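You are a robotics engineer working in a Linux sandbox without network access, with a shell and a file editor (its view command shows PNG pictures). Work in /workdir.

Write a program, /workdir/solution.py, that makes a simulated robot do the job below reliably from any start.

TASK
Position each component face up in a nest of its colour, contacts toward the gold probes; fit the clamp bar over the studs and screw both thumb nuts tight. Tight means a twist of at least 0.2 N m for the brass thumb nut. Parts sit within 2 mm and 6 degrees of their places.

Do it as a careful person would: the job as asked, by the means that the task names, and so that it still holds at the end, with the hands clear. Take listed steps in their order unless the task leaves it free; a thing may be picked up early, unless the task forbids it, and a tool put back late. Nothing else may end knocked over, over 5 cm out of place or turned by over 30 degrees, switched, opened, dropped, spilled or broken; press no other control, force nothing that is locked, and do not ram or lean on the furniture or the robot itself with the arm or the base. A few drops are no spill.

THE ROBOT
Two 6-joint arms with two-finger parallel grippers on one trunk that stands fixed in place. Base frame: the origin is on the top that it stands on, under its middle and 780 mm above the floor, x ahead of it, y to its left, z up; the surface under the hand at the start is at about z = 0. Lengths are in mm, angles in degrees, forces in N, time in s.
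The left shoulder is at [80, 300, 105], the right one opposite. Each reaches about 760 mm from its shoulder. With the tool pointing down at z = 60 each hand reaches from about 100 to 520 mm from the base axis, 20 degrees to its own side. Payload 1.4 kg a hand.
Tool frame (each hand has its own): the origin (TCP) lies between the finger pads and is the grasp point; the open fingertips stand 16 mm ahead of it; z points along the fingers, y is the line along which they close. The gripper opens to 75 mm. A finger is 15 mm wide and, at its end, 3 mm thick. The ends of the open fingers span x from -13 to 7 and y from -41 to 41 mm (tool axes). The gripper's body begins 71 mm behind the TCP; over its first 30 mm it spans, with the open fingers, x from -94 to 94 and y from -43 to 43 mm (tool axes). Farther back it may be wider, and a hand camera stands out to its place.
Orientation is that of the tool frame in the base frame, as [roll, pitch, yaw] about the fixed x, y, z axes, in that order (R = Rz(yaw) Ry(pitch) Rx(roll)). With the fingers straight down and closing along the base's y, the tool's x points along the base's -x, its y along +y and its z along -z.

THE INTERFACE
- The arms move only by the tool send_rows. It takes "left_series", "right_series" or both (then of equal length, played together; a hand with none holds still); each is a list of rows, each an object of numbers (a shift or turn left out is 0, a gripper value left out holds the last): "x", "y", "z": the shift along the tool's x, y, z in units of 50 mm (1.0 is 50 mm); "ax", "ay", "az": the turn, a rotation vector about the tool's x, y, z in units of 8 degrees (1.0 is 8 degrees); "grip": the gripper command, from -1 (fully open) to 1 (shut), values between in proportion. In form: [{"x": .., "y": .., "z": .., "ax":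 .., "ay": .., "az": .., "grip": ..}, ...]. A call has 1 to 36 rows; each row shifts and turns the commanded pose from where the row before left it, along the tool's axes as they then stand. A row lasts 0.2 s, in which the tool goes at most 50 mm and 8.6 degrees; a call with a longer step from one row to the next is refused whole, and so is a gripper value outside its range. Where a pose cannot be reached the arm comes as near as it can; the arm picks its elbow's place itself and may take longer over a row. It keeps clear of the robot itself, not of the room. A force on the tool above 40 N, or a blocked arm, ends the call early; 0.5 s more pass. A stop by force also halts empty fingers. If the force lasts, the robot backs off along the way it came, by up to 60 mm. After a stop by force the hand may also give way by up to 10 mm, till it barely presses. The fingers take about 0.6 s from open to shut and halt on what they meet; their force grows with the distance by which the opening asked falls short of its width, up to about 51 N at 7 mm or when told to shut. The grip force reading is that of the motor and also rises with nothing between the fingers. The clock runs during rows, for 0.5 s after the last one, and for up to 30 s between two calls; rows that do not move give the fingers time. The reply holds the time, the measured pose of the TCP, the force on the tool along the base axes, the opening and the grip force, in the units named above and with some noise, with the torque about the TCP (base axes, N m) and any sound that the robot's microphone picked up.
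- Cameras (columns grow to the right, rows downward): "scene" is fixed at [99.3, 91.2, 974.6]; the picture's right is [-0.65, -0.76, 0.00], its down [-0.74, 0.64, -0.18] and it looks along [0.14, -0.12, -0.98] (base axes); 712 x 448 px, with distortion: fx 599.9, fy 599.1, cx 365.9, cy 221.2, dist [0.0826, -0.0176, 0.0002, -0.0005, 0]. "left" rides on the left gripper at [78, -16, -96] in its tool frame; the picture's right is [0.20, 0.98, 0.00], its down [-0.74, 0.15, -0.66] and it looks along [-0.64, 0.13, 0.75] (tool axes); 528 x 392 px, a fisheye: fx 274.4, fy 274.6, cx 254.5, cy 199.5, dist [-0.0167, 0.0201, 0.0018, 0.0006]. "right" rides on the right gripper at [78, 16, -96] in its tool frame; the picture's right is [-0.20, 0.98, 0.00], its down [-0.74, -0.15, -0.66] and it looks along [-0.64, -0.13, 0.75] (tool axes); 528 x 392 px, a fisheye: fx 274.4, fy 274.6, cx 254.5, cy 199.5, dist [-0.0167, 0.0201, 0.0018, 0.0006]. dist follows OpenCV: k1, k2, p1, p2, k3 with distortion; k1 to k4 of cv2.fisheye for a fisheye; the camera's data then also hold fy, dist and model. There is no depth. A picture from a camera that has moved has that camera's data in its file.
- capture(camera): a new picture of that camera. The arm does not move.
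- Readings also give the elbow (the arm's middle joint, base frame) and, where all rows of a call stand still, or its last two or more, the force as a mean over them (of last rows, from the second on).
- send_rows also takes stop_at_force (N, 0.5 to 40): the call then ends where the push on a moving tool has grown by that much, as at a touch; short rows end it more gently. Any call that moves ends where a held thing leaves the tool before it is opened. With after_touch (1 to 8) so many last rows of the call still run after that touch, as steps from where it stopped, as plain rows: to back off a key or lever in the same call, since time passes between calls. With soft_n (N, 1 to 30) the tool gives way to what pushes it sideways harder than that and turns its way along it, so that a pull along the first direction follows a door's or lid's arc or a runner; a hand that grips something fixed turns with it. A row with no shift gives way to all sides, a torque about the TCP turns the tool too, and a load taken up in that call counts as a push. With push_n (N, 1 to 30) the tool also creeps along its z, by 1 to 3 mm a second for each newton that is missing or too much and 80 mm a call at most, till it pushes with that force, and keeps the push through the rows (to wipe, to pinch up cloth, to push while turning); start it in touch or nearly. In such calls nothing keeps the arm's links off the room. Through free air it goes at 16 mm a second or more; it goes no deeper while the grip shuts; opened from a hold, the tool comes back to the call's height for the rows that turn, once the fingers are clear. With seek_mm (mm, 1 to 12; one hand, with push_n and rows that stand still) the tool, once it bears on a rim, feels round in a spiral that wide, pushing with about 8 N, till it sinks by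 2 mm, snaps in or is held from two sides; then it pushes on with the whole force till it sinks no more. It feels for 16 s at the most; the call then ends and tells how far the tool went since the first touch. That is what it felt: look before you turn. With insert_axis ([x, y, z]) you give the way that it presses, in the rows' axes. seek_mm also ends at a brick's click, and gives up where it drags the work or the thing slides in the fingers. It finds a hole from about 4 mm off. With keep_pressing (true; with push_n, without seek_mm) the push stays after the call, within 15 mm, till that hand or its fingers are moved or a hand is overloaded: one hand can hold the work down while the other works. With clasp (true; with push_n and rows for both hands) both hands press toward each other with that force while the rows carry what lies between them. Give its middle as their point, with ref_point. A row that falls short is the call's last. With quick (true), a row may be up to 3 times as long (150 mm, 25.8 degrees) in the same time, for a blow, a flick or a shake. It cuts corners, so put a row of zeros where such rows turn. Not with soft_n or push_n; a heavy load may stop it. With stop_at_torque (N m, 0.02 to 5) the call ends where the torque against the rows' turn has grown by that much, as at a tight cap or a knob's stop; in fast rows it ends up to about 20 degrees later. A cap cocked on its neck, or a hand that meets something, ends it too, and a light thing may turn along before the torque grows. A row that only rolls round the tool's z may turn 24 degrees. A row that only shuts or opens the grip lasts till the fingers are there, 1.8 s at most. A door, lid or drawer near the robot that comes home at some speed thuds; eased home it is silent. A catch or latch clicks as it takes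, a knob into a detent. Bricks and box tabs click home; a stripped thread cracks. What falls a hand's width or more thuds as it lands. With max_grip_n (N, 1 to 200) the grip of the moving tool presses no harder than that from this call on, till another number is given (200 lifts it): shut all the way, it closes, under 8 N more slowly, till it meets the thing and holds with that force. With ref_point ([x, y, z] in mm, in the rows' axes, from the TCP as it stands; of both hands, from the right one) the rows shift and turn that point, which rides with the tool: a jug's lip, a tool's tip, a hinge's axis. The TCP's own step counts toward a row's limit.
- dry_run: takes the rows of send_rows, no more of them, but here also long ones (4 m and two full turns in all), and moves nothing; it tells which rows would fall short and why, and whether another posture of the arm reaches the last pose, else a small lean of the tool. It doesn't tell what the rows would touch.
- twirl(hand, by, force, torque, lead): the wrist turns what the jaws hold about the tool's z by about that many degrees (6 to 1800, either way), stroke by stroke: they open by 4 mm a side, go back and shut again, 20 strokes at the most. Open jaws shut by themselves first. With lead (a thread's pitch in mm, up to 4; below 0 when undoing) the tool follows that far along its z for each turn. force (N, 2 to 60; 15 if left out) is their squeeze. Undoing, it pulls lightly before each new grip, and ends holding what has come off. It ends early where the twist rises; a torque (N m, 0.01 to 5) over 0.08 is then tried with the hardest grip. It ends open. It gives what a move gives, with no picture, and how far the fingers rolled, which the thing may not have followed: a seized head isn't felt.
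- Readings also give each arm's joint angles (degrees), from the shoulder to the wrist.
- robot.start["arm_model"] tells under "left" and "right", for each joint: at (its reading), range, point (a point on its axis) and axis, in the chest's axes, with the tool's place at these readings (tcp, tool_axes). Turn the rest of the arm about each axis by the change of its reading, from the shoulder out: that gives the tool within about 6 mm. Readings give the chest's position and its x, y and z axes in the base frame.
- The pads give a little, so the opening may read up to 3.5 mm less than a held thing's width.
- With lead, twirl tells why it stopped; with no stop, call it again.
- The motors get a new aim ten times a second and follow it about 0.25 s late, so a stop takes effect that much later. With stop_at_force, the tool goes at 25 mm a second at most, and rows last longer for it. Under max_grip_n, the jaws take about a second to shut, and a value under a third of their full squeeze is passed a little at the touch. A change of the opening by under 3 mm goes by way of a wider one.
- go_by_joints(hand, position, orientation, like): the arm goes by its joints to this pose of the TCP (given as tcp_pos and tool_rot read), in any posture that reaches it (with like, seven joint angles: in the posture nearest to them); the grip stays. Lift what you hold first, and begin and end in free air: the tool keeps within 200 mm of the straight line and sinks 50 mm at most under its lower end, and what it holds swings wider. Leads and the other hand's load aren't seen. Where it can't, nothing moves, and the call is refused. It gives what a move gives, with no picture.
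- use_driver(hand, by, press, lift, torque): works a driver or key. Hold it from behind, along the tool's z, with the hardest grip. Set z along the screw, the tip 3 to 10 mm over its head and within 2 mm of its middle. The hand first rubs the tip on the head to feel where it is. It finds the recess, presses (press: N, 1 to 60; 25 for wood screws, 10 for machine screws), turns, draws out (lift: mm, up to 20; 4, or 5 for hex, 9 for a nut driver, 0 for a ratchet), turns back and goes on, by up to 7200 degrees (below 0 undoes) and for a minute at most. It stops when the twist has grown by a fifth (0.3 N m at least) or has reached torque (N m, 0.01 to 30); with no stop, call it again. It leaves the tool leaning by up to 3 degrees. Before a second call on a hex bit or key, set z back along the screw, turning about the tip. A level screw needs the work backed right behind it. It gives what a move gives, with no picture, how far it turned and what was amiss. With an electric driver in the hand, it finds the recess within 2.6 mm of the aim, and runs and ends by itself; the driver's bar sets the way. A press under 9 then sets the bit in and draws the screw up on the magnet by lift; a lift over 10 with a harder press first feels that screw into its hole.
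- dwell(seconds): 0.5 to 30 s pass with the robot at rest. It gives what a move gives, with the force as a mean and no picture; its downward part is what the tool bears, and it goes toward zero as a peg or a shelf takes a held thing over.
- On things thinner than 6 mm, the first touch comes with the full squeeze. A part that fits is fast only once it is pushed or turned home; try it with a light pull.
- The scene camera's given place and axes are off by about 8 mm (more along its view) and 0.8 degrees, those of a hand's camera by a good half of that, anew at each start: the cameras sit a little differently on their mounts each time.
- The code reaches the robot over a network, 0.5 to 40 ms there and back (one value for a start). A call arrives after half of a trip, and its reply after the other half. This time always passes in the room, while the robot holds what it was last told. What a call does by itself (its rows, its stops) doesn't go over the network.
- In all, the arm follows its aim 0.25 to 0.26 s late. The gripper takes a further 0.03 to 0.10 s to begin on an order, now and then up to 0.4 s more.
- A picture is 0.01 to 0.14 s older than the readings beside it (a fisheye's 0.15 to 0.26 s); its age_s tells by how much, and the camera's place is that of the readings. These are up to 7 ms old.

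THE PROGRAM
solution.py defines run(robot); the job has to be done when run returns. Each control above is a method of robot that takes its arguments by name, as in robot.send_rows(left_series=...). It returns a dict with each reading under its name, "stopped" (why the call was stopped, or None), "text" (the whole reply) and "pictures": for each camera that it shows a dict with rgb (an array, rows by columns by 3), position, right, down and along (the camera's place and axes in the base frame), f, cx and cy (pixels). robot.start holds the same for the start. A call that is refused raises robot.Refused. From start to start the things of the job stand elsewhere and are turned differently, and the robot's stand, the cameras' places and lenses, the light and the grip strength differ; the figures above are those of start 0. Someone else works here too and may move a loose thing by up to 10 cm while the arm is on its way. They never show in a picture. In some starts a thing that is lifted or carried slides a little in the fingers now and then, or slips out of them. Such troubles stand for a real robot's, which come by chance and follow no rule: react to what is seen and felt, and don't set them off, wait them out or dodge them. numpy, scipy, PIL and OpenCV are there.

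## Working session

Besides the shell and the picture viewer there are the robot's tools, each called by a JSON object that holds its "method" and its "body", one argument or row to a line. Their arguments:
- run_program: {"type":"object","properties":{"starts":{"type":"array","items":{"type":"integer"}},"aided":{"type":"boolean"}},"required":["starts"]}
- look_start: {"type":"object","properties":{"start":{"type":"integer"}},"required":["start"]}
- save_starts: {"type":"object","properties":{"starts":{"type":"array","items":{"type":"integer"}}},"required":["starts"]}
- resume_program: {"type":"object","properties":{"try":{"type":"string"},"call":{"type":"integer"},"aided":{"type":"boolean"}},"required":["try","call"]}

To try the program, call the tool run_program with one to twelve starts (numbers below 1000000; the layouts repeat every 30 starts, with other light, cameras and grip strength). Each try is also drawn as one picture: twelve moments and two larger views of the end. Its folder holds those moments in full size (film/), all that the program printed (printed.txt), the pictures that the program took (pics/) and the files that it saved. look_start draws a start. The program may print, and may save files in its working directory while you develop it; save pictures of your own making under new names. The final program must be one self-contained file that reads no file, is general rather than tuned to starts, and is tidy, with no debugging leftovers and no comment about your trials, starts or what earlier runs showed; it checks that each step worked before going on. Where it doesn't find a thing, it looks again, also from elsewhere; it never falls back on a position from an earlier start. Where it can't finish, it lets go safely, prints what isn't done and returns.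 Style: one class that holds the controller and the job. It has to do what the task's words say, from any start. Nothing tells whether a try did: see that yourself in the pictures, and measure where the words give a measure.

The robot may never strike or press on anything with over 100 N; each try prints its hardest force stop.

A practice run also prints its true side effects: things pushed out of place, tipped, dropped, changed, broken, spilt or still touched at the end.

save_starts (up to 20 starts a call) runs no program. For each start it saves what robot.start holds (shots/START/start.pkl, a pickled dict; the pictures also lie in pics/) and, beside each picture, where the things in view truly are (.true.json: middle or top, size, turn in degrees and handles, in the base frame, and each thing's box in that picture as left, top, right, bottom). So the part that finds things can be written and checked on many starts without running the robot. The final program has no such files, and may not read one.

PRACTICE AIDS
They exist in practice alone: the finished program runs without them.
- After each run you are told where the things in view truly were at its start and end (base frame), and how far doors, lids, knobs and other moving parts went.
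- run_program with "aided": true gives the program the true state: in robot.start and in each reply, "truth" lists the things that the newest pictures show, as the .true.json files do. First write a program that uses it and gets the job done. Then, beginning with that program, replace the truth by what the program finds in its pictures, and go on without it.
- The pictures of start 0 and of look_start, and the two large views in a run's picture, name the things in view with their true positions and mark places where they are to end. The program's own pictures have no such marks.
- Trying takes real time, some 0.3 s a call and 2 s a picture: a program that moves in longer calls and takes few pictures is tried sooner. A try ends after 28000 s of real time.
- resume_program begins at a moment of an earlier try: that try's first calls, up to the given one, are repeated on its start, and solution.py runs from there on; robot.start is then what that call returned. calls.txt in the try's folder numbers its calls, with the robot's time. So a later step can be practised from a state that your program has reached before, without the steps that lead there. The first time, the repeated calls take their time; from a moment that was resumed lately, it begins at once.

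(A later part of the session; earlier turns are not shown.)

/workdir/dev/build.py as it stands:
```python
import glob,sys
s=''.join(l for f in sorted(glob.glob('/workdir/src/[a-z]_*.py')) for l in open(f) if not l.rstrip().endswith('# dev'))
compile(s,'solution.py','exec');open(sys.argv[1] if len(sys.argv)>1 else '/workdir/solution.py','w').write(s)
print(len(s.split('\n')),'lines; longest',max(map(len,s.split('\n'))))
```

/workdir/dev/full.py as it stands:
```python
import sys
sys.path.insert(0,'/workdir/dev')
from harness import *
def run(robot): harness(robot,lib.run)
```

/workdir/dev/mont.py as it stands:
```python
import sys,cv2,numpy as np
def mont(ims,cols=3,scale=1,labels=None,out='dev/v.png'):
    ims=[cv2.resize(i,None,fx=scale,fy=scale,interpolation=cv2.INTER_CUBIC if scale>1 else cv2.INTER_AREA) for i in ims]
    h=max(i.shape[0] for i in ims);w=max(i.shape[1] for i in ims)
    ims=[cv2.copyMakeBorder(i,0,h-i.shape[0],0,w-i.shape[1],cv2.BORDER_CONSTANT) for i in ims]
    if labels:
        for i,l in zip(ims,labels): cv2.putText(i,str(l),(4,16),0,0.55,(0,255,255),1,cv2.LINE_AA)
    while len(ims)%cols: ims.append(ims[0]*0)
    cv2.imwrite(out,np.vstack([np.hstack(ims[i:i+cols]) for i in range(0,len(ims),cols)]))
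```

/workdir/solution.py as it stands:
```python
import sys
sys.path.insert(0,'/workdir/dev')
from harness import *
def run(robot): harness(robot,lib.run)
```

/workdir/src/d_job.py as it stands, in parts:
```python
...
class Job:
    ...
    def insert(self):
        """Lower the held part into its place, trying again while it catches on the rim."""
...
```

```bash
cd /workdir && dev/sm 031 | cut -c1-260; grep -h "errors" runs/031_start*/out.txt | sed -E 's/\[ *-?[0-9. -]{100,}\]//'
```

```text
== 031_start1

5 FIT red |S|l 180 0 0 0 29 0.13|A|
80 FIT yellow |l 180 -23 -18 13 16 0.17|S|spot 190 30|S|l 180 0 0 0 31 0.01|A|J|
163 FIT yellow |l 270 15 0 0 23 0.03|176 !! it is no longer where it was seen|
180 FIT yellow |l 270 23 0 0 32 0.05|S|S|spot 145 45|r 0 0 0 0 28 0.0|S|S|S|S|S|263 STOP 31 (right hand): the held thing left the tool|266 !! it is not in the fingers|
269 FIT yellow |
281 FIT blue |l 180 0 0 0 32 0.01|A|
333 FIT blue |l 0 0 0 0 32 0.03|A|
381 FIT red |l 0 0 0 0 14 0.19|S|A|S|S|
436 FIT clamp bar|l 0 0 0 0 18 0.31|S|A|
477 FIT thumb nut|l 240 0 0 0 19 0.07|S|A|632 STOP 11 (left hand): the torque grew by the amount asked|twist [0.0 0.12 0.22 0.28 0.31 0.36 0.39 0.52 0.59]|
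643 FIT thumb nut|S|l 300 0 0 0 30 0.02|S|S|A|S|793 STOP 10 (right hand): the torque grew by the amount asked|twist [0.0 0.13 0.19 0.25 0.35 0.37 0.38 0.45 0.51]|S|real 1079 cpu 75|
== 031_start10

5 FIT red |S|l 0 0 33 -13 26 0.2|spot 280 45|l 0 0 0 0 34 0.01|S|A|
200 FIT yellow |l 180 0 0 0 30 0.16|A|
251 FIT yellow |l 180 -15 0 0 43 0.09|S|spot 280 90|S|l 180 0 0 0 36 0.0|S|A|
335 FIT blue |l 0 -12 0 13 46 0.39|spot 265 195|l 180 0 0 0 4 0.02|A|S|
417 FIT blue |l 90 0 0 0 32 0.06|spot 265 165|S|l 180 0 0 0 38 0.02|A|
499 FIT red |S|l 0 0 0 0 37 0.2|A|
557 FIT clamp bar|l 0 -12 0 13 40 0.35|S|579 !! there is no room to put it down|S|spot 295 150|S|
594 FIT clamp bar|l 0 0 0 0 37 0.0|S|A|
634 FIT thumb nut|l 60 0 0 0 36 0.09|S|A|792 STOP 12 (left hand): the torque grew by the amount asked|twist [0.0 0.14 0.21 0.26 0.3 0.35 0.39 0.47 0.54]|S|
804 FIT thumb nut|l 0 0 0 0 35 0.02|S|S|A|S|S|1039 STOP 4 (left hand): the torque grew by the amount asked|twist [0.0 0.13 0.21 0.21 0.32 0.32 0.44 0.52]|S|real 1340 cpu 122|
== 031_start3

5 FIT red |S|S|S|l 0 0 0 0 25 0.08|46 !! it is no longer where it was seen|
50 FIT red |l 0 0 0 0 30 0.28|S|A|
101 FIT yellow |l 180 0 0 0 33 0.27|A|
150 FIT yellow |l 0 0 0 0 29 0.12|A|S|
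199 FIT blue |l 180 0 0 0 32 0.24|A|
248 FIT blue |l 0 -23 0 0 35 0.12|S|spot 280 -30|S|l 0 0 0 0 20 0.0|A|
325 FIT red |S|l 0 0 0 0 33 0.09|S|S|spot 265 -90|l 180 0 0 0 16 0.05|S|A|
408 FIT clamp bar|l 180 0 0 0 30 0.51|S|S|A|
448 FIT thumb nut|l 270 0 0 0 32 0.02|A|S|607 STOP 12 (left hand): the torque grew by the amount asked|twist [0.0 0.14 0.19 0.3 0.31 0.31 0.43 0.45]|S|
618 FIT thumb nut|S|l 240 0 0 0 31 0.2|S|A|766 STOP 12 (left hand): the torque grew by the amount asked|twist [0.0 0.12 0.17 0.21 0.26 0.33 0.35 0.3 0.23 0.28 0.24 0.33 0.44 0.43]|S|real 993 cpu 65|
== 031_start5

5 FIT red |S|S|l 0 0 0 0 26 0.13|45 !! it is no longer where it was seen|
49 FIT red |l 0 0 0 0 24 0.03|S|A|
102 FIT yellow |l 180 0 0 0 30 0.04|A|
152 FIT yellow |S|l 180 0 0 0 33 0.18|S|spot 175 165|l 0 0 0 0 21 0.0|A|
280 FIT blue |l 180 0 0 0 11 0.12|A|
329 FIT blue |l 180 0 0 0 32 0.03|spot 175 90|l 0 0 0 0 32 0.0|A|
405 FIT red |l 180 0 0 0 31 0.15|A|
457 FIT clamp bar|S|l 180 0 0 0 25 0.48|S|A|
497 FIT thumb nut|l 30 0 0 0 31 0.13|S|A|S|655 STOP 11 (left hand): the torque grew by the amount asked|twist [0.0 0.13 0.19 0.26 0.31 0.34 0.42 0.45]|
665 FIT thumb nut|l 90 -23 0 0 38 0.26|S|S|spot 325 -15|S|S|l 270 0 0 0 17 0.0|A|S|852 STOP 11 (left hand): the torque grew by the amount asked|twist [0.0 0.14 0.21 0.24 0.31 0.33 0.37 0.43 0.52]|S|real 1073 cpu 73|
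== 031_start6

5 FIT red |l 180 0 0 0 32 0.11|A|
78 FIT blue |S|l 180 0 0 0 32 0.14|A|J|
134 FIT blue |l 0 0 0 0 24 0.04|S|A|
185 FIT yellow |l 180 0 0 0 33 0.04|A|
234 FIT yellow |l 270 23 0 0 20 0.11|spot 130 -120|S|l 0 0 0 0 20 0.0|S|A|J|
314 FIT red |S|l 0 0 0 0 4 0.06|A|
370 FIT clamp bar|l 0 0 0 0 27 0.45|S|A|
410 FIT thumb nut|S|l 180 -46 0 0 21 0.2|S|spot 310 -45|S|l 330 0 0 0 12 0.0|S|A|S|S|613 STOP 11 (left hand): the torque grew by the amount asked|twist [0.0 0.09 0.22 0.29 0.27 0.3 0.37 0.31 0.3 0.36 0.43 0.56]|
627 FIT thumb nut|S|l 90 -23 0 0 25 0.12|S|spot 160 450|l 60 0 0 0 29 0.0|S|A|S|811 STOP 11 (left hand): the torque grew by the amount asked|twist [0.0 0.13 0.25 0.3 0.35 0.48 0.44]|S|S|real 1005 cpu 71|
== 031_start7

5 FIT red |S|S|S|l 0 0 0 0 24 0.02|A|
83 FIT yellow |l 0 0 -18 0 25 0.07|spot 160 90|l 0 0 0 0 31 0.0|A|S|
202 FIT yellow |l 180 0 0 0 31 0.55|216 !! it is no longer where it was seen|S|
221 FIT yellow |l 180 0 0 0 31 0.02|A|
270 FIT blue |l 180 0 0 0 21 0.04|A|
324 FIT blue |l 180 0 0 0 18 0.06|S|S|A|J|J|A|S|
397 FIT red |S|l 0 0 0 0 19 0.02|A|
453 FIT clamp bar|l 180 0 0 0 29 0.43|S|A|
493 FIT thumb nut|l 240 0 0 0 28 0.11|S|A|S|S|642 STOP 11 (left hand): the torque grew by the amount asked|twist [0.0 0.12 0.19 0.23 0.29 0.33 0.48 0.37 0.34 0.29 0.21 0.29 0.42 0.52]|S|
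659 FIT thumb nut|l 270 -15 0 0 27 0.2|S|spot 280 -15|S|r 150 0 0 0 27 0.05|S|S|S|A|861 STOP 12 (right hand): the torque grew by the amount asked|twist [0.0 0.15 0.2 0.27 0.32 0.34 0.4 0.48 0.53]|S|real 1112 cpu 88|
[31 38] errors left 8  [1.23 0.58 0.96 0.14 0.23 0.29]
[245 285] errors right 8  [0.47 0.4  0.43 0.17 0.11 0.4 ]
[31 36] errors left 8  [1.01 0.48 0.46 0.33 0.12 0.2 ]
[32 39] errors left 8  [1.06 0.36 0.48 0.42 0.07 0.12]
[31 38] errors left 8  [1.   0.44 0.77 0.18 0.46 0.27]
[191 211] errors right 8  [0.56 0.87 0.53 0.47 0.22 0.52]
[30 38] errors left 8  [1.01 0.88 0.68 0.07 0.13 0.29]
[33 38] errors left 8  [1.56 0.88 0.68 0.24 0.25 0.23]
[724 814] errors right 7  [0.82 0.82 0.61 0.36 0.23 0.36]
```

```bash
cd /workdir && cp -r src dev/src_v8 && python3 dev/build.py && wc -l solution.py && grep -n "dev\|log(\|dbg" solution.py | head; python3 -m pyflakes solution.py 2>&1 | head -5
```

```text
1646 lines; longest 118
1645 solution.py
673:    contrast = cv2.morphologyEx(np.log(smooth), cv2.MORPH_GRADIENT, np.ones((3, 3))).max(-1)
python3.13: No module named pyflakes
```

{"method": "run_program", "body": {
  "starts": [11,12]
}}

```text
start 11: the program ran to its end; ended at 1050 s after 847 calls; force stops 0; side effects: none; picture: runs/032_start11/film.png
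truly, at the start (base frame, mm): test fixture middle [245.0, -26.0, 28.0], turned -76.0 degrees; red component middle [231.0, 339.0, 3.0], turned -63.0 degrees; blue component middle [228.0, 238.0, 7.0], turned 174.0 degrees; yellow component middle [234.0, 192.0, 7.0], turned -14.0 degrees; blue component middle [366.0, 0.0, 3.0], turned -114.0 degrees; yellow component middle [295.0, 119.0, 7.0], turned -96.0 degrees; red component middle [363.0, 68.0, 3.0], turned -179.0 degrees; clamp bar middle [390.0, 198.0, 9.0], turned -90.0 degrees; brass thumb nut middle [453.0, 158.0, 9.0], turned 61.0 degrees; brass thumb nut middle [326.0, 207.0, 13.0], turned 119.0 degrees; finished component middle [401.0, -325.0, 27.0], turned -90.0 degrees; finished component middle [358.0, -325.0, 27.0], turned -89.0 degrees; finished component middle [444.0, -324.0, 27.0], turned -90.0 degrees; finished component middle [401.0, -358.0, 27.0], turned -89.0 degrees; good bin middle [360.0, 360.0, 30.0], turned -88.0 degrees; finished component middle [444.0, -357.0, 27.0], turned -89.0 degrees
truly, at the end (base frame, mm): test fixture middle [245.0, -26.0, 28.0], turned -76.0 degrees; red component middle [214.0, 10.0, 29.0], turned 104.0 degrees; blue component middle [223.0, -31.0, 29.0], turned 104.0 degrees; yellow component middle [233.0, -72.0, 29.0], turned 104.0 degrees; blue component middle [257.0, 20.0, 29.0], turned -76.0 degrees; yellow component middle [267.0, -21.0, 29.0], turned -77.0 degrees; red component middle [277.0, -61.0, 29.0], turned -76.0 degrees; clamp bar middle [245.0, -26.0, 38.0], turned 104.0 degrees; brass thumb nut middle [227.0, 48.0, 51.0], turned -94.0 degrees; brass thumb nut middle [263.0, -99.0, 51.0], turned -95.0 degrees; hex key middle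 [225.0, -590.0, 3.0], turned -75.0 degrees; finished component middle [315.0, -391.0, 10.0], turned -89.0 degrees; upper front blister tray middle [337.0, -391.0, 26.0], turned -90.0 degrees; blister tray middle [337.0, -391.0, 9.0], turned -90.0 degrees; reject bin middle [360.0, 490.0, 30.0], turned -90.0 degrees; finished component middle [358.0, -391.0, 27.0], turned -88.0 degrees
truly, parts that move: second near bristle tuft turns from 0 (shut) to 50 (open) degrees: -0 at the start, -0 to -0 on the way, -0 at the end; first near bristle tuft turns from 0 (shut) to 50 (open) degrees: 0 at the start, 0 to 0 on the way, 0 at the end; first near bristle tips slides from 0 (shut) to 28 (open) mm: -0 at the start, -0 to -0 on the way, -0 at the end; first left bristle tuft turns from 0 (shut) to 50 (open) degrees: 0 at the start, 0 to 0 on the way, 0 at the end; first left bristle tips slides from 0 (shut) to 28 (open) mm: -0 at the start, -0 to -0 on the way, -0 at the end; second near bristle tips slides from 0 (shut) to 28 (open) mm: -0 at the start, -0 to -0 on the way, -0 at the end
seating a red component: something is in the way of the hand
seating a red component: something is in the way of the hand
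Done.

start 12: the program ran to its end; ended at 1050 s after 828 calls; force stops 0; side effects: none; picture: runs/032_start12/film.png
truly, at the start (base frame, mm): test fixture middle [291.0, 98.0, 28.0], turned 156.0 degrees; red component middle [218.0, 403.0, 6.0], turned 176.0 degrees; blue component middle [270.0, 356.0, 7.0], turned -161.0 degrees; yellow component middle [246.0, 247.0, 7.0], turned -57.0 degrees; blue component middle [339.0, 368.0, 7.0], turned 52.0 degrees; yellow component middle [254.0, 447.0, 3.0], turned 91.0 degrees; red component middle [270.0, 298.0, 7.0], turned 122.0 degrees; clamp bar middle [390.0, 298.0, 9.0], turned -90.0 degrees; brass thumb nut middle [474.0, 260.0, 9.0], turned 75.0 degrees; brass thumb nut middle [327.0, 264.0, 13.0], turned -90.0 degrees; finished component middle [401.0, -324.0, 27.0], turned -91.0 degrees; finished component middle [401.0, -258.0, 27.0], turned -89.0 degrees; finished component middle [358.0, -291.0, 27.0], turned -88.0 degrees; air hose middle [439.0, -383.0, 82.0]; finished component middle [444.0, -290.0, 27.0], turned -88.0 degrees; finished component middle [401.0, -357.0, 27.0], turned -90.0 degrees
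truly, at the end (base frame, mm): test fixture middle [291.0, 98.0, 28.0], turned 156.0 degrees; red component middle [243.0, 94.0, 29.0], turned 156.0 degrees; blue component middle [300.0, 118.0, 29.0], turned -24.0 degrees; yellow component middle [262.0, 135.0, 29.0], turned -24.0 degrees; blue component middle [321.0, 61.0, 29.0], turned 156.0 degrees; yellow component middle [282.0, 78.0, 29.0], turned 156.0 degrees; red component middle [338.0, 101.0, 29.0], turned -24.0 degrees; clamp bar middle [291.0, 97.0, 38.0], turned 156.0 degrees; brass thumb nut middle [360.0, 67.0, 51.0], turned -136.0 degrees; brass thumb nut middle [221.0, 129.0, 51.0], turned -114.0 degrees; hex key middle [225.0, -490.0, 3.0], turned -75.0 degrees; pliers middle [217.0, -681.0, 8.0], turned -86.0 degrees; good bin middle [360.0, 460.0, 30.0], turned -88.0 degrees; parts mat middle [300.0, 298.0, 2.0], turned -90.0 degrees; finished component middle [315.0, -291.0, 10.0], turned -89.0 degrees; reject bin middle [360.0, 590.0, 30.0], turned -90.0 degrees
truly, parts that move: first near bristle tuft turns from 0 (shut) to 50 (open) degrees: 0 at the start, 0 to 0 on the way, 0 at the end; first left bristle tuft turns from 0 (shut) to 50 (open) degrees: 0 at the start, 0 to 0 on the way, 0 at the end; parts scale tare button slides from 0 (shut) to 2 (open) mm: -0 at the start, -0 to -0 on the way, -0 at the end; first near bristle tips slides from 0 (shut) to 28 (open) mm: -0 at the start, -0 to -0 on the way, -0 at the end; first left bristle tips slides from 0 (shut) to 28 (open) mm: -0 at the start, -0 to -0 on the way, -0 at the end; second near bristle tuft turns from 0 (shut) to 50 (open) degrees: -0 at the start, -0 to -0 on the way, -0 at the end; second near bristle tips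 slides from 0 (shut) to 28 (open) mm: -0 at the start, -0 to -0 on the way, -0 at the end; gauge button slides from 0 (shut) to 4 (open) mm: -0 at the start, -0 to -0 on the way, -0 at the end
seating a blue component: it is no longer where it was seen
Done.
```

View /workdir/runs/032_start11/film.png

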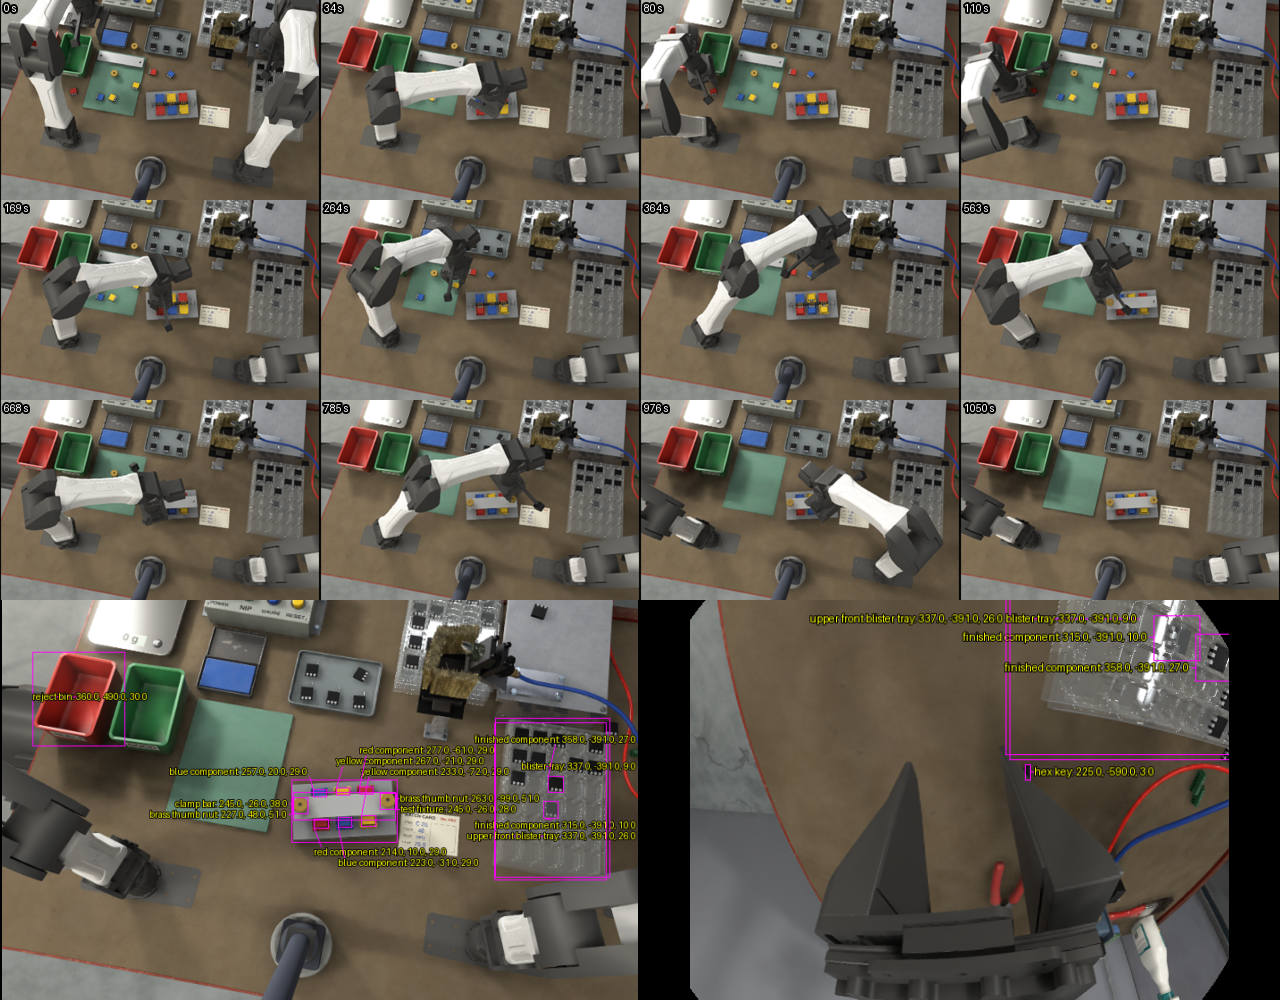

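```bash
cd /workdir && cp solution.py dev/fallback_032.py && ls runs/032_start11 runs/032_start11/film; head -60 runs/032_start11/calls.txt | tail -30 | cut -c1-150; ls runs/032_start11/pics | head -30 | tr '\n' ' '
```

```text
runs/032_start11:
calls.txt
film
film.png
pics
printed.txt
solution.py

runs/032_start11/film:
00_0s.png
01_34s.png
02_80s.png
03_110s.png
04_169s.png
05_264s.png
06_364s.png
07_563s.png
08_668s.png
09_785s.png
10_976s.png
11_1050s.png
31 38.4 s go_by_joints
32 40.0 s send_rows
33 41.0 s dwell
34 41.0 s capture
35 50.7 s send_rows
36 51.8 s dwell
37 51.8 s capture
38 52.4 s dry_run
39 52.4 s dry_run
40 52.5 s dry_run
41 52.5 s dry_run
42 53.1 s dry_run
43 53.1 s dry_run
44 54.3 s send_rows
45 55.3 s dwell
46 55.4 s capture
47 56.9 s send_rows
48 57.9 s dwell
49 58.0 s capture
50 59.1 s send_rows
51 60.1 s dwell
52 60.2 s capture
53 61.4 s send_rows
54 62.3 s send_rows
55 63.2 s send_rows
56 64.2 s send_rows
57 66.2 s send_rows
58 67.3 s send_rows
59 69.7 s send_rows
60 69.7 s capture
000_left.json 000_left.png 000_right.json 000_right.png 000_scene.json 000_scene.png 006_scene.json 006_scene.png 012_left.json 012_left.png 016_left.json 016_left.png 021_left.json 021_left.png 025_left.json 025_left.png 028_left.json 028_left.png 032_left.json 032_left.png 035_left.json 035_left.png 040_left.json 040_left.png 044_left.json 044_left.png 053_left.json 053_left.png 057_left.json 057_left.png 
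```

```bash
cd /workdir && python3 - <<'EOF'
import sys,glob,cv2,os
sys.path.insert(0,'dev')
from mont import mont
fs=sorted(glob.glob('runs/032_start11/pics/*.png'),key=lambda f:int(os.path.basename(f).split('_')[0]))[13:29]
mont([cv2.resize(cv2.imread(f),(528,392)) for f in fs],4,0.85,[os.path.basename(f) for f in fs],'dev/v.png')
EOF
```

```text
(no output)
```

View /workdir/dev/v.png

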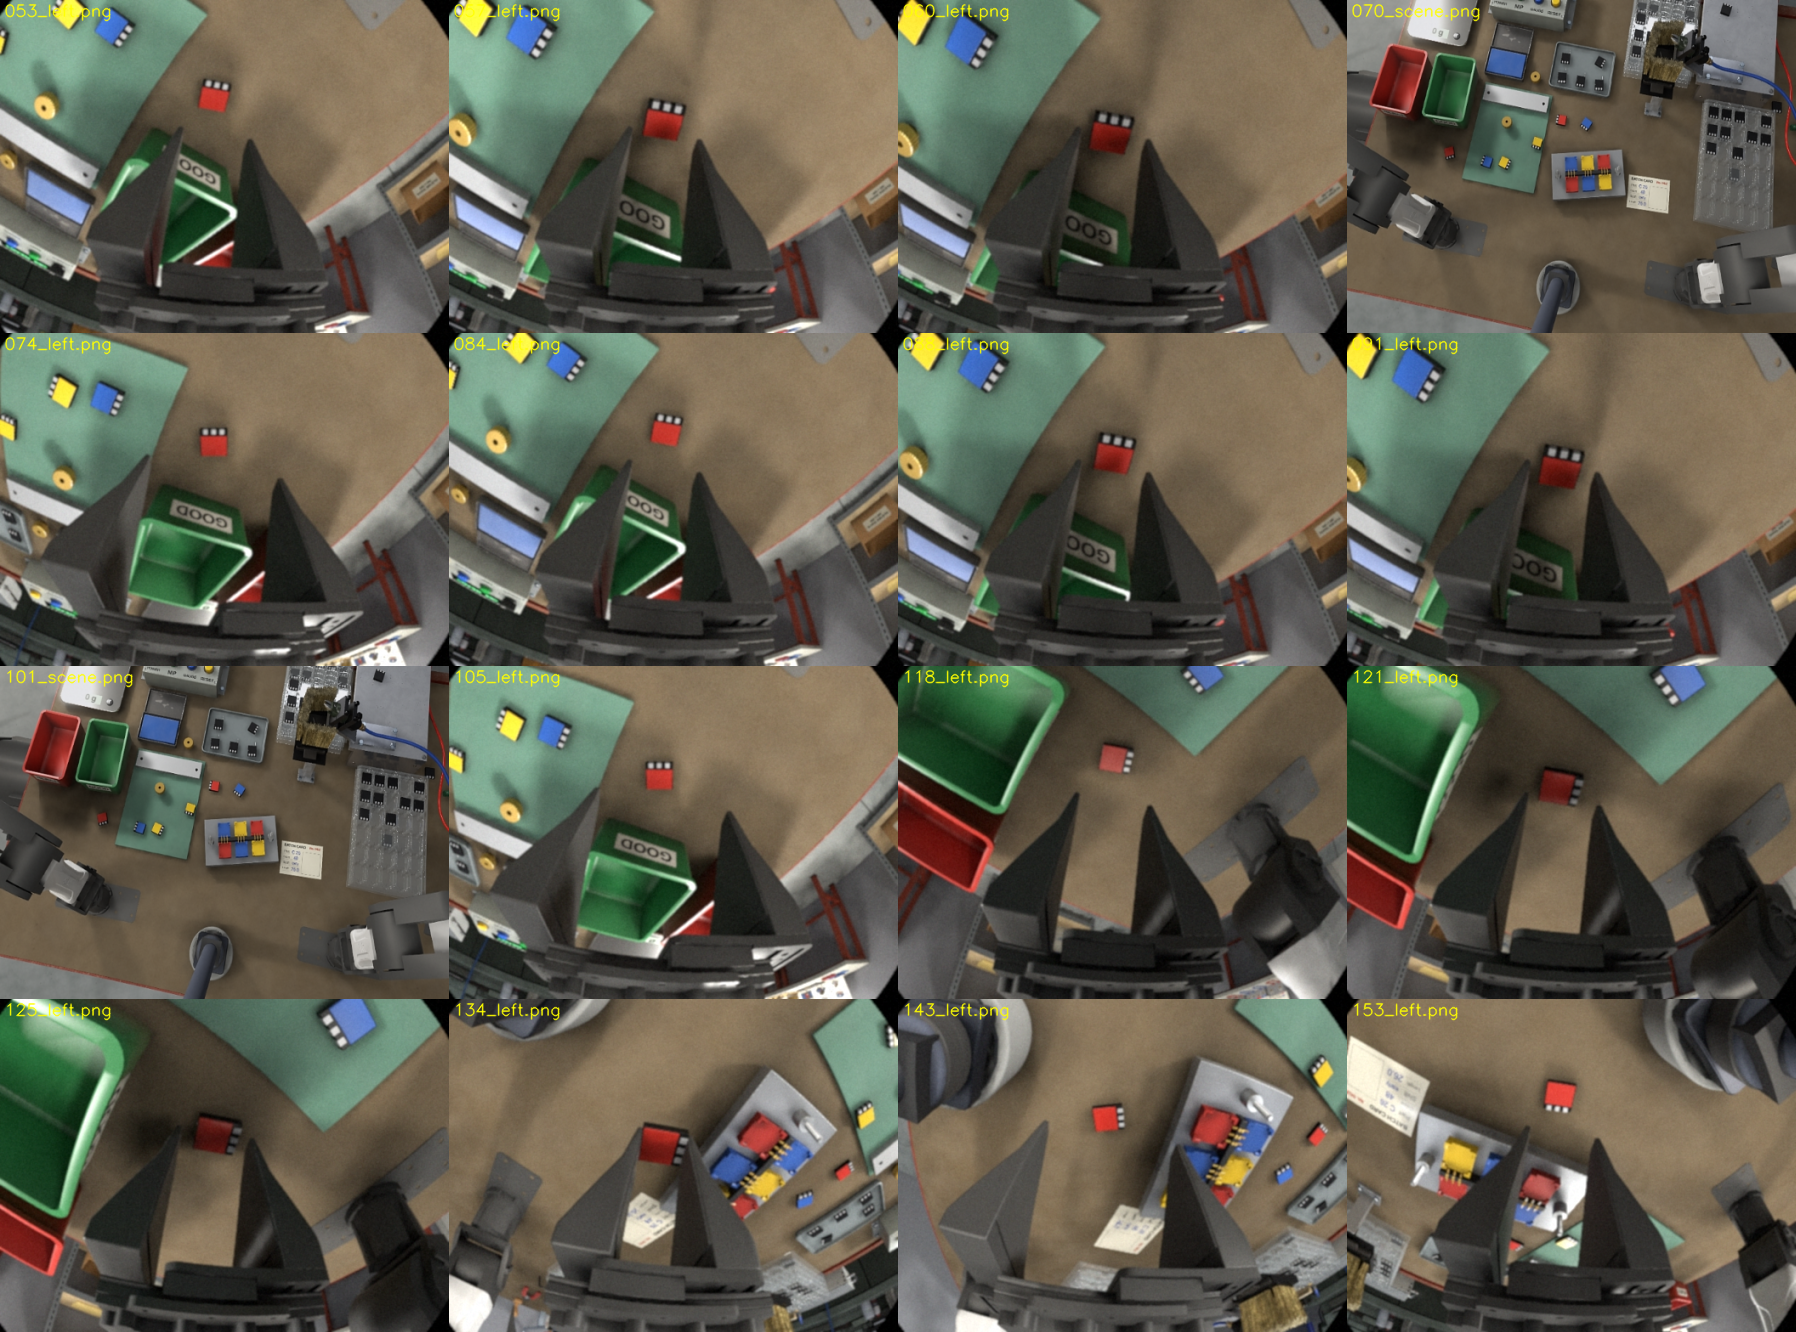

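```bash
cd /workdir && cp dev/full.py solution.py
```

```text
(no output)
```

{"method": "run_program", "body": {
  "starts": [11,13,14,16,17,19],
  "aided": true
}}

```text
start 11: the program ran to its end; ended at 1053 s after 855 calls; force stops 0; side effects: none; picture: runs/033_start11/film.png
truly, at the start (base frame, mm): test fixture middle [245.0, -26.0, 28.0], turned -76.0 degrees; red component middle [231.0, 339.0, 3.0], turned -63.0 degrees; blue component middle [228.0, 238.0, 7.0], turned 174.0 degrees; yellow component middle [234.0, 192.0, 7.0], turned -14.0 degrees; blue component middle [366.0, 0.0, 3.0], turned -114.0 degrees; yellow component middle [295.0, 119.0, 7.0], turned -96.0 degrees; red component middle [363.0, 68.0, 3.0], turned -179.0 degrees; clamp bar middle [390.0, 198.0, 9.0], turned -90.0 degrees; brass thumb nut middle [453.0, 158.0, 9.0], turned 61.0 degrees; brass thumb nut middle [326.0, 207.0, 13.0], turned 119.0 degrees; finished component middle [401.0, -325.0, 27.0], turned -90.0 degrees; finished component middle [358.0, -325.0, 27.0], turned -89.0 degrees; finished component middle [444.0, -324.0, 27.0], turned -90.0 degrees; finished component middle [401.0, -358.0, 27.0], turned -89.0 degrees; good bin middle [360.0, 360.0, 30.0], turned -88.0 degrees; finished component middle [444.0, -357.0, 27.0], turned -89.0 degrees
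truly, at the end (base frame, mm): test fixture middle [245.0, -26.0, 28.0], turned -76.0 degrees; red component middle [213.0, 10.0, 29.0], turned 104.0 degrees; blue component middle [257.0, 20.0, 29.0], turned -76.0 degrees; yellow component middle [233.0, -72.0, 29.0], turned 103.0 degrees; blue component middle [223.0, -31.0, 29.0], turned 104.0 degrees; yellow component middle [267.0, -20.0, 29.0], turned -76.0 degrees; red component middle [277.0, -61.0, 29.0], turned -76.0 degrees; clamp bar middle [245.0, -26.0, 38.0], turned 104.0 degrees; brass thumb nut middle [263.0, -99.0, 51.0], turned 130.0 degrees; brass thumb nut middle [227.0, 48.0, 51.0], turned 50.0 degrees; hex key middle [225.0, -590.0, 3.0], turned -75.0 degrees; finished component middle [315.0, -391.0, 10.0], turned -89.0 degrees; upper front blister tray middle [337.0, -391.0, 26.0], turned -90.0 degrees; reject bin middle [360.0, 490.0, 30.0], turned -90.0 degrees; blister tray middle [337.0, -391.0, 9.0], turned -90.0 degrees; finished component middle [358.0, -391.0, 27.0], turned -88.0 degrees
truly, parts that move: second near bristle tuft turns from 0 (shut) to 50 (open) degrees: -0 at the start, -0 to -0 on the way, -0 at the end; first near bristle tuft turns from 0 (shut) to 50 (open) degrees: 0 at the start, 0 to 0 on the way, 0 at the end; first near bristle tips slides from 0 (shut) to 28 (open) mm: -0 at the start, -0 to -0 on the way, -0 at the end; first left bristle tuft turns from 0 (shut) to 50 (open) degrees: 0 at the start, 0 to 0 on the way, 0 at the end; first left bristle tips slides from 0 (shut) to 28 (open) mm: -0 at the start, -0 to -0 on the way, -0 at the end; second near bristle tips slides from 0 (shut) to 28 (open) mm: -0 at the start, -0 to -0 on the way, -0 at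 the end
seating a red component: the hand did not get to it
seating a red component: something is in the way of the hand
Done.

start 13: the program ran to its end; ended at 978 s after 815 calls; force stops 0; side effects: none; picture: runs/033_start13/film.png
truly, at the start (base frame, mm): test fixture middle [224.0, 159.0, 28.0], turned 21.0 degrees; red component middle [212.0, 338.0, 7.0], turned -66.0 degrees; blue component middle [243.0, 291.0, 6.0], turned 159.0 degrees; yellow component middle [268.0, 344.0, 7.0], turned 94.0 degrees; blue component middle [231.0, 547.0, 3.0], turned -44.0 degrees; yellow component middle [259.0, 411.0, 7.0], turned -172.0 degrees; red component middle [399.0, 239.0, 3.0], turned 27.0 degrees; clamp bar middle [390.0, 398.0, 9.0], turned -90.0 degrees; brass thumb nut middle [319.0, 282.0, 9.0], turned 136.0 degrees; brass thumb nut middle [234.0, 479.0, 13.0], turned 45.0 degrees; air hose middle [439.0, -283.0, 82.0]; finished component middle [401.0, -257.0, 27.0], turned -90.0 degrees; finished component middle [444.0, -256.0, 27.0], turned -91.0 degrees; finished component middle [401.0, -224.0, 27.0], turned -91.0 degrees; raw component middle [468.0, 287.0, 7.0], turned -83.0 degrees; terminal block middle [456.0, -343.0, 7.0], turned -82.0 degrees
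truly, at the end (base frame, mm): test fixture middle [224.0, 159.0, 28.0], turned 21.0 degrees; red component middle [193.0, 123.0, 29.0], turned -159.0 degrees; blue component middle [177.0, 165.0, 29.0], turned 21.0 degrees; yellow component middle [216.0, 179.0, 29.0], turned 21.0 degrees; blue component middle [232.0, 138.0, 29.0], turned -159.0 degrees; yellow component middle [271.0, 153.0, 29.0], turned -159.0 degrees; red component middle [255.0, 195.0, 29.0], turned 22.0 degrees; clamp bar middle [224.0, 159.0, 38.0], turned -159.0 degrees; brass thumb nut middle [295.0, 186.0, 51.0], turned -15.0 degrees; brass thumb nut middle [153.0, 132.0, 51.0], turned -87.0 degrees; pliers middle [217.0, -581.0, 8.0], turned -86.0 degrees; hex key middle [225.0, -390.0, 3.0], turned -75.0 degrees; pressure needle middle [308.0, -580.0, 84.0], turned to 135.0 degrees (shut 0.0, open 270.0); parts mat middle [300.0, 398.0, 2.0], turned -90.0 degrees; pressure knob middle [350.0, -580.0, 112.0], turned to 200.0 degrees (shut 0.0, open 280.0); good bin middle [360.0, 560.0, 30.0], turned -88.0 degrees
truly, parts that move: pressure needle turns from 0 (shut) to 270 (open) degrees: 135 at the start, 135 to 135 on the way, 135 at the end; pressure knob turns from 0 (shut) to 280 (open) degrees: 200 at the start, 200 to 200 on the way, 200 at the end; first near bristle tuft turns from 0 (shut) to 50 (open) degrees: 0 at the start, 0 to 0 on the way, 0 at the end; first near bristle tips slides from 0 (shut) to 28 (open) mm: -0 at the start, -0 to -0 on the way, -0 at the end; second near bristle tuft turns from 0 (shut) to 50 (open) degrees: -0 at the start, -0 to -0 on the way, -0 at the end; first left bristle tuft turns from 0 (shut) to 50 (open) degrees: 0 at the start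, 0 to 0 on the way, 0 at the end; second near bristle tips slides from 0 (shut) to 28 (open) mm: -0 at the start, -0 to -0 on the way, -0 at the end
Done.

start 14: the program ran to its end; ended at 919 s after 757 calls; force stops 0; side effects: none; picture: runs/033_start14/film.png
truly, at the start (base frame, mm): test fixture middle [284.0, 165.0, 28.0], turned -50.0 degrees; red component middle [212.0, 338.0, 7.0], turned -66.0 degrees; blue component middle [219.0, 294.0, 6.0], turned -177.0 degrees; yellow component middle [241.0, 408.0, 7.0], turned 136.0 degrees; blue component middle [286.0, 447.0, 7.0], turned 164.0 degrees; yellow component middle [241.0, 461.0, 7.0], turned 93.0 degrees; red component middle [339.0, 475.0, 7.0], turned -69.0 degrees; clamp bar middle [390.0, 398.0, 9.0], turned -90.0 degrees; brass thumb nut middle [230.0, 527.0, 9.0], turned 67.0 degrees; brass thumb nut middle [281.0, 336.0, 13.0], turned 115.0 degrees; air hose middle [439.0, -283.0, 82.0]; finished component middle [401.0, -257.0, 27.0], turned -90.0 degrees; finished component middle [444.0, -256.0, 27.0], turned -91.0 degrees; finished component middle [401.0, -224.0, 27.0], turned -91.0 degrees; terminal block middle [456.0, -343.0, 7.0], turned -82.0 degrees; finished component middle [358.0, -191.0, 27.0], turned -88.0 degrees
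truly, at the end (base frame, mm): test fixture middle [284.0, 165.0, 28.0], turned -50.0 degrees; red component middle [240.0, 183.0, 29.0], turned 131.0 degrees; blue component middle [274.0, 211.0, 29.0], turned -50.0 degrees; yellow component middle [294.0, 118.0, 29.0], turned 131.0 degrees; blue component middle [267.0, 151.0, 29.0], turned 131.0 degrees; yellow component middle [301.0, 179.0, 29.0], turned -50.0 degrees; red component middle [328.0, 147.0, 29.0], turned -50.0 degrees; clamp bar middle [284.0, 166.0, 38.0], turned 130.0 degrees; brass thumb nut middle [333.0, 107.0, 51.0], turned 115.0 degrees; brass thumb nut middle [235.0, 223.0, 51.0], turned 6.0 degrees; pliers middle [217.0, -581.0, 8.0], turned -86.0 degrees; hex key middle [225.0, -390.0, 3.0], turned -75.0 degrees; pressure needle middle [308.0, -580.0, 84.0], turned to 135.0 degrees (shut 0.0, open 270.0); parts mat middle [300.0, 398.0, 2.0], turned -90.0 degrees; pressure knob middle [350.0, -580.0, 112.0], turned to 200.0 degrees (shut 0.0, open 280.0); good bin middle [360.0, 560.0, 30.0], turned -88.0 degrees
truly, parts that move: pressure needle turns from 0 (shut) to 270 (open) degrees: 135 at the start, 135 to 135 on the way, 135 at the end; pressure knob turns from 0 (shut) to 280 (open) degrees: 200 at the start, 200 to 200 on the way, 200 at the end; first near bristle tuft turns from 0 (shut) to 50 (open) degrees: 0 at the start, 0 to 0 on the way, 0 at the end; first near bristle tips slides from 0 (shut) to 28 (open) mm: -0 at the start, -0 to -0 on the way, -0 at the end; first left bristle tuft turns from 0 (shut) to 50 (open) degrees: 0 at the start, 0 to 0 on the way, 0 at the end; first left bristle tips slides from 0 (shut) to 28 (open) mm: -0 at the start, -0 to -0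 on the way, -0 at the end; second near bristle tuft turns from 0 (shut) to 50 (open) degrees: -0 at the start, -0 to -0 on the way, -0 at the end
Done.

start 16: the program ran to its end; ended at 978 s after 758 calls; force stops 0; side effects: none; picture: runs/033_start16/film.png
truly, at the start (base frame, mm): test fixture middle [226.0, 46.0, 28.0], turned 158.0 degrees; red component middle [385.0, 57.0, 3.0], turned -28.0 degrees; blue component middle [462.0, 206.0, 3.0], turned -17.0 degrees; yellow component middle [332.0, 326.0, 7.0], turned 78.0 degrees; blue component middle [226.0, 205.0, 7.0], turned -49.0 degrees; yellow component middle [224.0, 331.0, 7.0], turned -164.0 degrees; red component middle [260.0, 273.0, 7.0], turned 66.0 degrees; clamp bar middle [390.0, 248.0, 9.0], turned -90.0 degrees; brass thumb nut middle [403.0, 112.0, 9.0], turned 164.0 degrees; brass thumb nut middle [327.0, 268.0, 13.0], turned -74.0 degrees; finished component middle [401.0, -308.0, 27.0], turned -89.0 degrees; finished component middle [401.0, -275.0, 27.0], turned -90.0 degrees; finished component middle [358.0, -275.0, 27.0], turned -89.0 degrees; finished component middle [444.0, -307.0, 27.0], turned -89.0 degrees; finished component middle [444.0, -274.0, 27.0], turned -90.0 degrees; finished component middle [358.0, -341.0, 27.0], turned -88.0 degrees
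truly, at the end (base frame, mm): test fixture middle [226.0, 46.0, 28.0], turned 158.0 degrees; red component middle [179.0, 40.0, 29.0], turned 158.0 degrees; blue component middle [234.0, 67.0, 29.0], turned -22.0 degrees; yellow component middle [195.0, 83.0, 29.0], turned -21.0 degrees; blue component middle [256.0, 9.0, 29.0], turned 158.0 degrees; yellow component middle [217.0, 26.0, 29.0], turned 158.0 degrees; red component middle [273.0, 51.0, 29.0], turned -22.0 degrees; clamp bar middle [226.0, 45.0, 38.0], turned -22.0 degrees; brass thumb nut middle [155.0, 74.0, 51.0], turned -127.0 degrees; brass thumb nut middle [297.0, 18.0, 51.0], turned -137.0 degrees; hex key middle [225.0, -540.0, 3.0], turned -75.0 degrees; finished component middle [315.0, -341.0, 10.0], turned -89.0 degrees; upper front blister tray middle [337.0, -341.0, 26.0], turned -90.0 degrees; reject bin middle [360.0, 540.0, 30.0], turned -90.0 degrees; pliers middle [217.0, -731.0, 8.0], turned -86.0 degrees; good bin middle [360.0, 410.0, 30.0], turned -88.0 degrees
truly, parts that move: parts scale tare button slides from 0 (shut) to 2 (open) mm: -0 at the start, -0 to -0 on the way, -0 at the end; gauge button slides from 0 (shut) to 4 (open) mm: -0 at the start, -0 to -0 on the way, -0 at the end; first near bristle tuft turns from 0 (shut) to 50 (open) degrees: 0 at the start, 0 to 0 on the way, 0 at the end; first near bristle tips slides from 0 (shut) to 28 (open) mm: -0 at the start, -0 to -0 on the way, -0 at the end; first left bristle tuft turns from 0 (shut) to 50 (open) degrees: 0 at the start, 0 to 0 on the way, 0 at the end
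Done.

start 17: the program ran to its end; ended at 1117 s after 898 calls; force stops 0; side effects: none; picture: runs/033_start17/film.png
truly, at the start (base frame, mm): test fixture middle [262.0, -58.0, 29.0], turned 90.0 degrees; red component middle [453.0, 157.0, 3.0], turned 20.0 degrees; blue component middle [251.0, 347.0, 3.0], turned 179.0 degrees; yellow component middle [272.0, 206.0, 7.0], turned -125.0 degrees; blue component middle [285.0, 256.0, 7.0], turned -120.0 degrees; yellow component middle [210.0, 229.0, 7.0], turned 169.0 degrees; red component middle [212.0, 102.0, 7.0], turned 108.0 degrees; clamp bar middle [388.0, 169.0, 9.0], turned -93.0 degrees; brass thumb nut middle [329.0, 192.0, 13.0], turned 107.0 degrees; brass thumb nut middle [357.0, 5.0, 9.0], turned -122.0 degrees; finished component middle [401.0, -325.0, 27.0], turned -90.0 degrees; finished component middle [358.0, -325.0, 27.0], turned -89.0 degrees; finished component middle [444.0, -324.0, 27.0], turned -90.0 degrees; finished component middle [401.0, -358.0, 27.0], turned -89.0 degrees; good bin middle [360.0, 360.0, 30.0], turned -88.0 degrees; finished component middle [444.0, -357.0, 27.0], turned -89.0 degrees
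truly, at the end (base frame, mm): test fixture middle [262.0, -58.0, 29.0], turned 90.0 degrees; red component middle [240.0, -16.0, 29.0], turned 90.0 degrees; blue component middle [284.0, -58.0, 29.0], turned -90.0 degrees; yellow component middle [285.0, -17.0, 29.0], turned -90.0 degrees; blue component middle [239.0, -100.0, 30.0], turned 90.0 degrees; yellow component middle [239.0, -58.0, 29.0], turned 90.0 degrees; red component middle [284.0, -100.0, 30.0], turned -90.0 degrees; clamp bar middle [262.0, -59.0, 38.0], turned 90.0 degrees; brass thumb nut middle [261.0, -134.0, 52.0], turned 17.0 degrees; brass thumb nut middle [262.0, 18.0, 51.0], turned -148.0 degrees; hex key middle [225.0, -590.0, 3.0], turned -75.0 degrees; finished component middle [315.0, -391.0, 10.0], turned -89.0 degrees; upper front blister tray middle [337.0, -391.0, 26.0], turned -90.0 degrees; blister tray middle [337.0, -391.0, 9.0], turned -90.0 degrees; reject bin middle [360.0, 490.0, 30.0], turned -90.0 degrees; finished component middle [358.0, -391.0, 27.0], turned -88.0 degrees
truly, parts that move: second near bristle tuft turns from 0 (shut) to 50 (open) degrees: -0 at the start, -0 to -0 on the way, -0 at the end; first near bristle tuft turns from 0 (shut) to 50 (open) degrees: 0 at the start, 0 to 0 on the way, 0 at the end; first near bristle tips slides from 0 (shut) to 28 (open) mm: -0 at the start, -0 to -0 on the way, -0 at the end; first left bristle tuft turns from 0 (shut) to 50 (open) degrees: 0 at the start, 0 to 0 on the way, 0 at the end; parts scale tare button slides from 0 (shut) to 2 (open) mm: -0 at the start, -0 to -0 on the way, -0 at the end; second near bristle tips slides from 0 (shut) to 28 (open) mm: -0 at the start, -0 to -0 on the way, -0 at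 the end; first left bristle tips slides from 0 (shut) to 28 (open) mm: -0 at the start, -0 to -0 on the way, -0 at the end
seating a red component: it does not go into its place
Done.

start 19: the program ran to its end; ended at 1006 s after 821 calls; force stops 0; side effects: none; picture: runs/033_start19/film.png
truly, at the start (base frame, mm): test fixture middle [226.0, 70.0, 28.0], turned 45.0 degrees; red component middle [246.0, 444.0, 3.0], turned 20.0 degrees; blue component middle [365.0, 97.0, 3.0], turned -48.0 degrees; yellow component middle [222.0, 259.0, 7.0], turned 175.0 degrees; blue component middle [293.0, 212.0, 7.0], turned -139.0 degrees; yellow component middle [213.0, 358.0, 7.0], turned 8.0 degrees; red component middle [315.0, 265.0, 7.0], turned 11.0 degrees; clamp bar middle [390.0, 298.0, 9.0], turned -90.0 degrees; brass thumb nut middle [390.0, 158.0, 9.0], turned 92.0 degrees; brass thumb nut middle [337.0, 364.0, 13.0], turned -56.0 degrees; finished component middle [401.0, -324.0, 27.0], turned -91.0 degrees; finished component middle [401.0, -258.0, 27.0], turned -89.0 degrees; finished component middle [358.0, -291.0, 27.0], turned -88.0 degrees; air hose middle [439.0, -383.0, 82.0]; finished component middle [444.0, -290.0, 27.0], turned -88.0 degrees; finished component middle [401.0, -357.0, 27.0], turned -90.0 degrees
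truly, at the end (base frame, mm): test fixture middle [226.0, 70.0, 28.0], turned 44.0 degrees; red component middle [240.0, 116.0, 29.0], turned 45.0 degrees; blue component middle [180.0, 57.0, 29.0], turned 44.0 degrees; yellow component middle [210.0, 86.0, 29.0], turned 45.0 degrees; blue component middle [242.0, 54.0, 29.0], turned -136.0 degrees; yellow component middle [271.0, 83.0, 29.0], turned -136.0 degrees; red component middle [212.0, 25.0, 29.0], turned -136.0 degrees; clamp bar middle [225.0, 70.0, 38.0], turned -135.0 degrees; brass thumb nut middle [280.0, 123.0, 51.0], turned 42.0 degrees; brass thumb nut middle [172.0, 17.0, 51.0], turned 63.0 degrees; hex key middle [225.0, -490.0, 3.0], turned -75.0 degrees; pliers middle [217.0, -681.0, 8.0], turned -86.0 degrees; good bin middle [360.0, 460.0, 30.0], turned -88.0 degrees; parts mat middle [300.0, 298.0, 2.0], turned -90.0 degrees; reject bin middle [360.0, 590.0, 30.0], turned -90.0 degrees; pressure knob middle [350.0, -680.0, 112.0], turned to 200.0 degrees (shut 0.0, open 280.0)
truly, parts that move: pressure knob turns from 0 (shut) to 280 (open) degrees: 200 at the start, 200 to 200 on the way, 200 at the end; first near bristle tuft turns from 0 (shut) to 50 (open) degrees: 0 at the start, 0 to 0 on the way, 0 at the end; first near bristle tips slides from 0 (shut) to 28 (open) mm: -0 at the start, -0 to -0 on the way, -0 at the end; parts scale tare button slides from 0 (shut) to 2 (open) mm: -0 at the start, -0 to -0 on the way, -0 at the end; first left bristle tuft turns from 0 (shut) to 50 (open) degrees: 0 at the start, 0 to 0 on the way, 0 at the end; first left bristle tips slides from 0 (shut) to 28 (open) mm: -0 at the start, -0 to -0 on the way, -0 at the end; second near bristle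 tuft turns from 0 (shut) to 50 (open) degrees: -0 at the start, -0 to -0 on the way, -0 at the end
seating a red component: it is no longer where it was seen
seating a red component: it is not in the fingers
Done.
```

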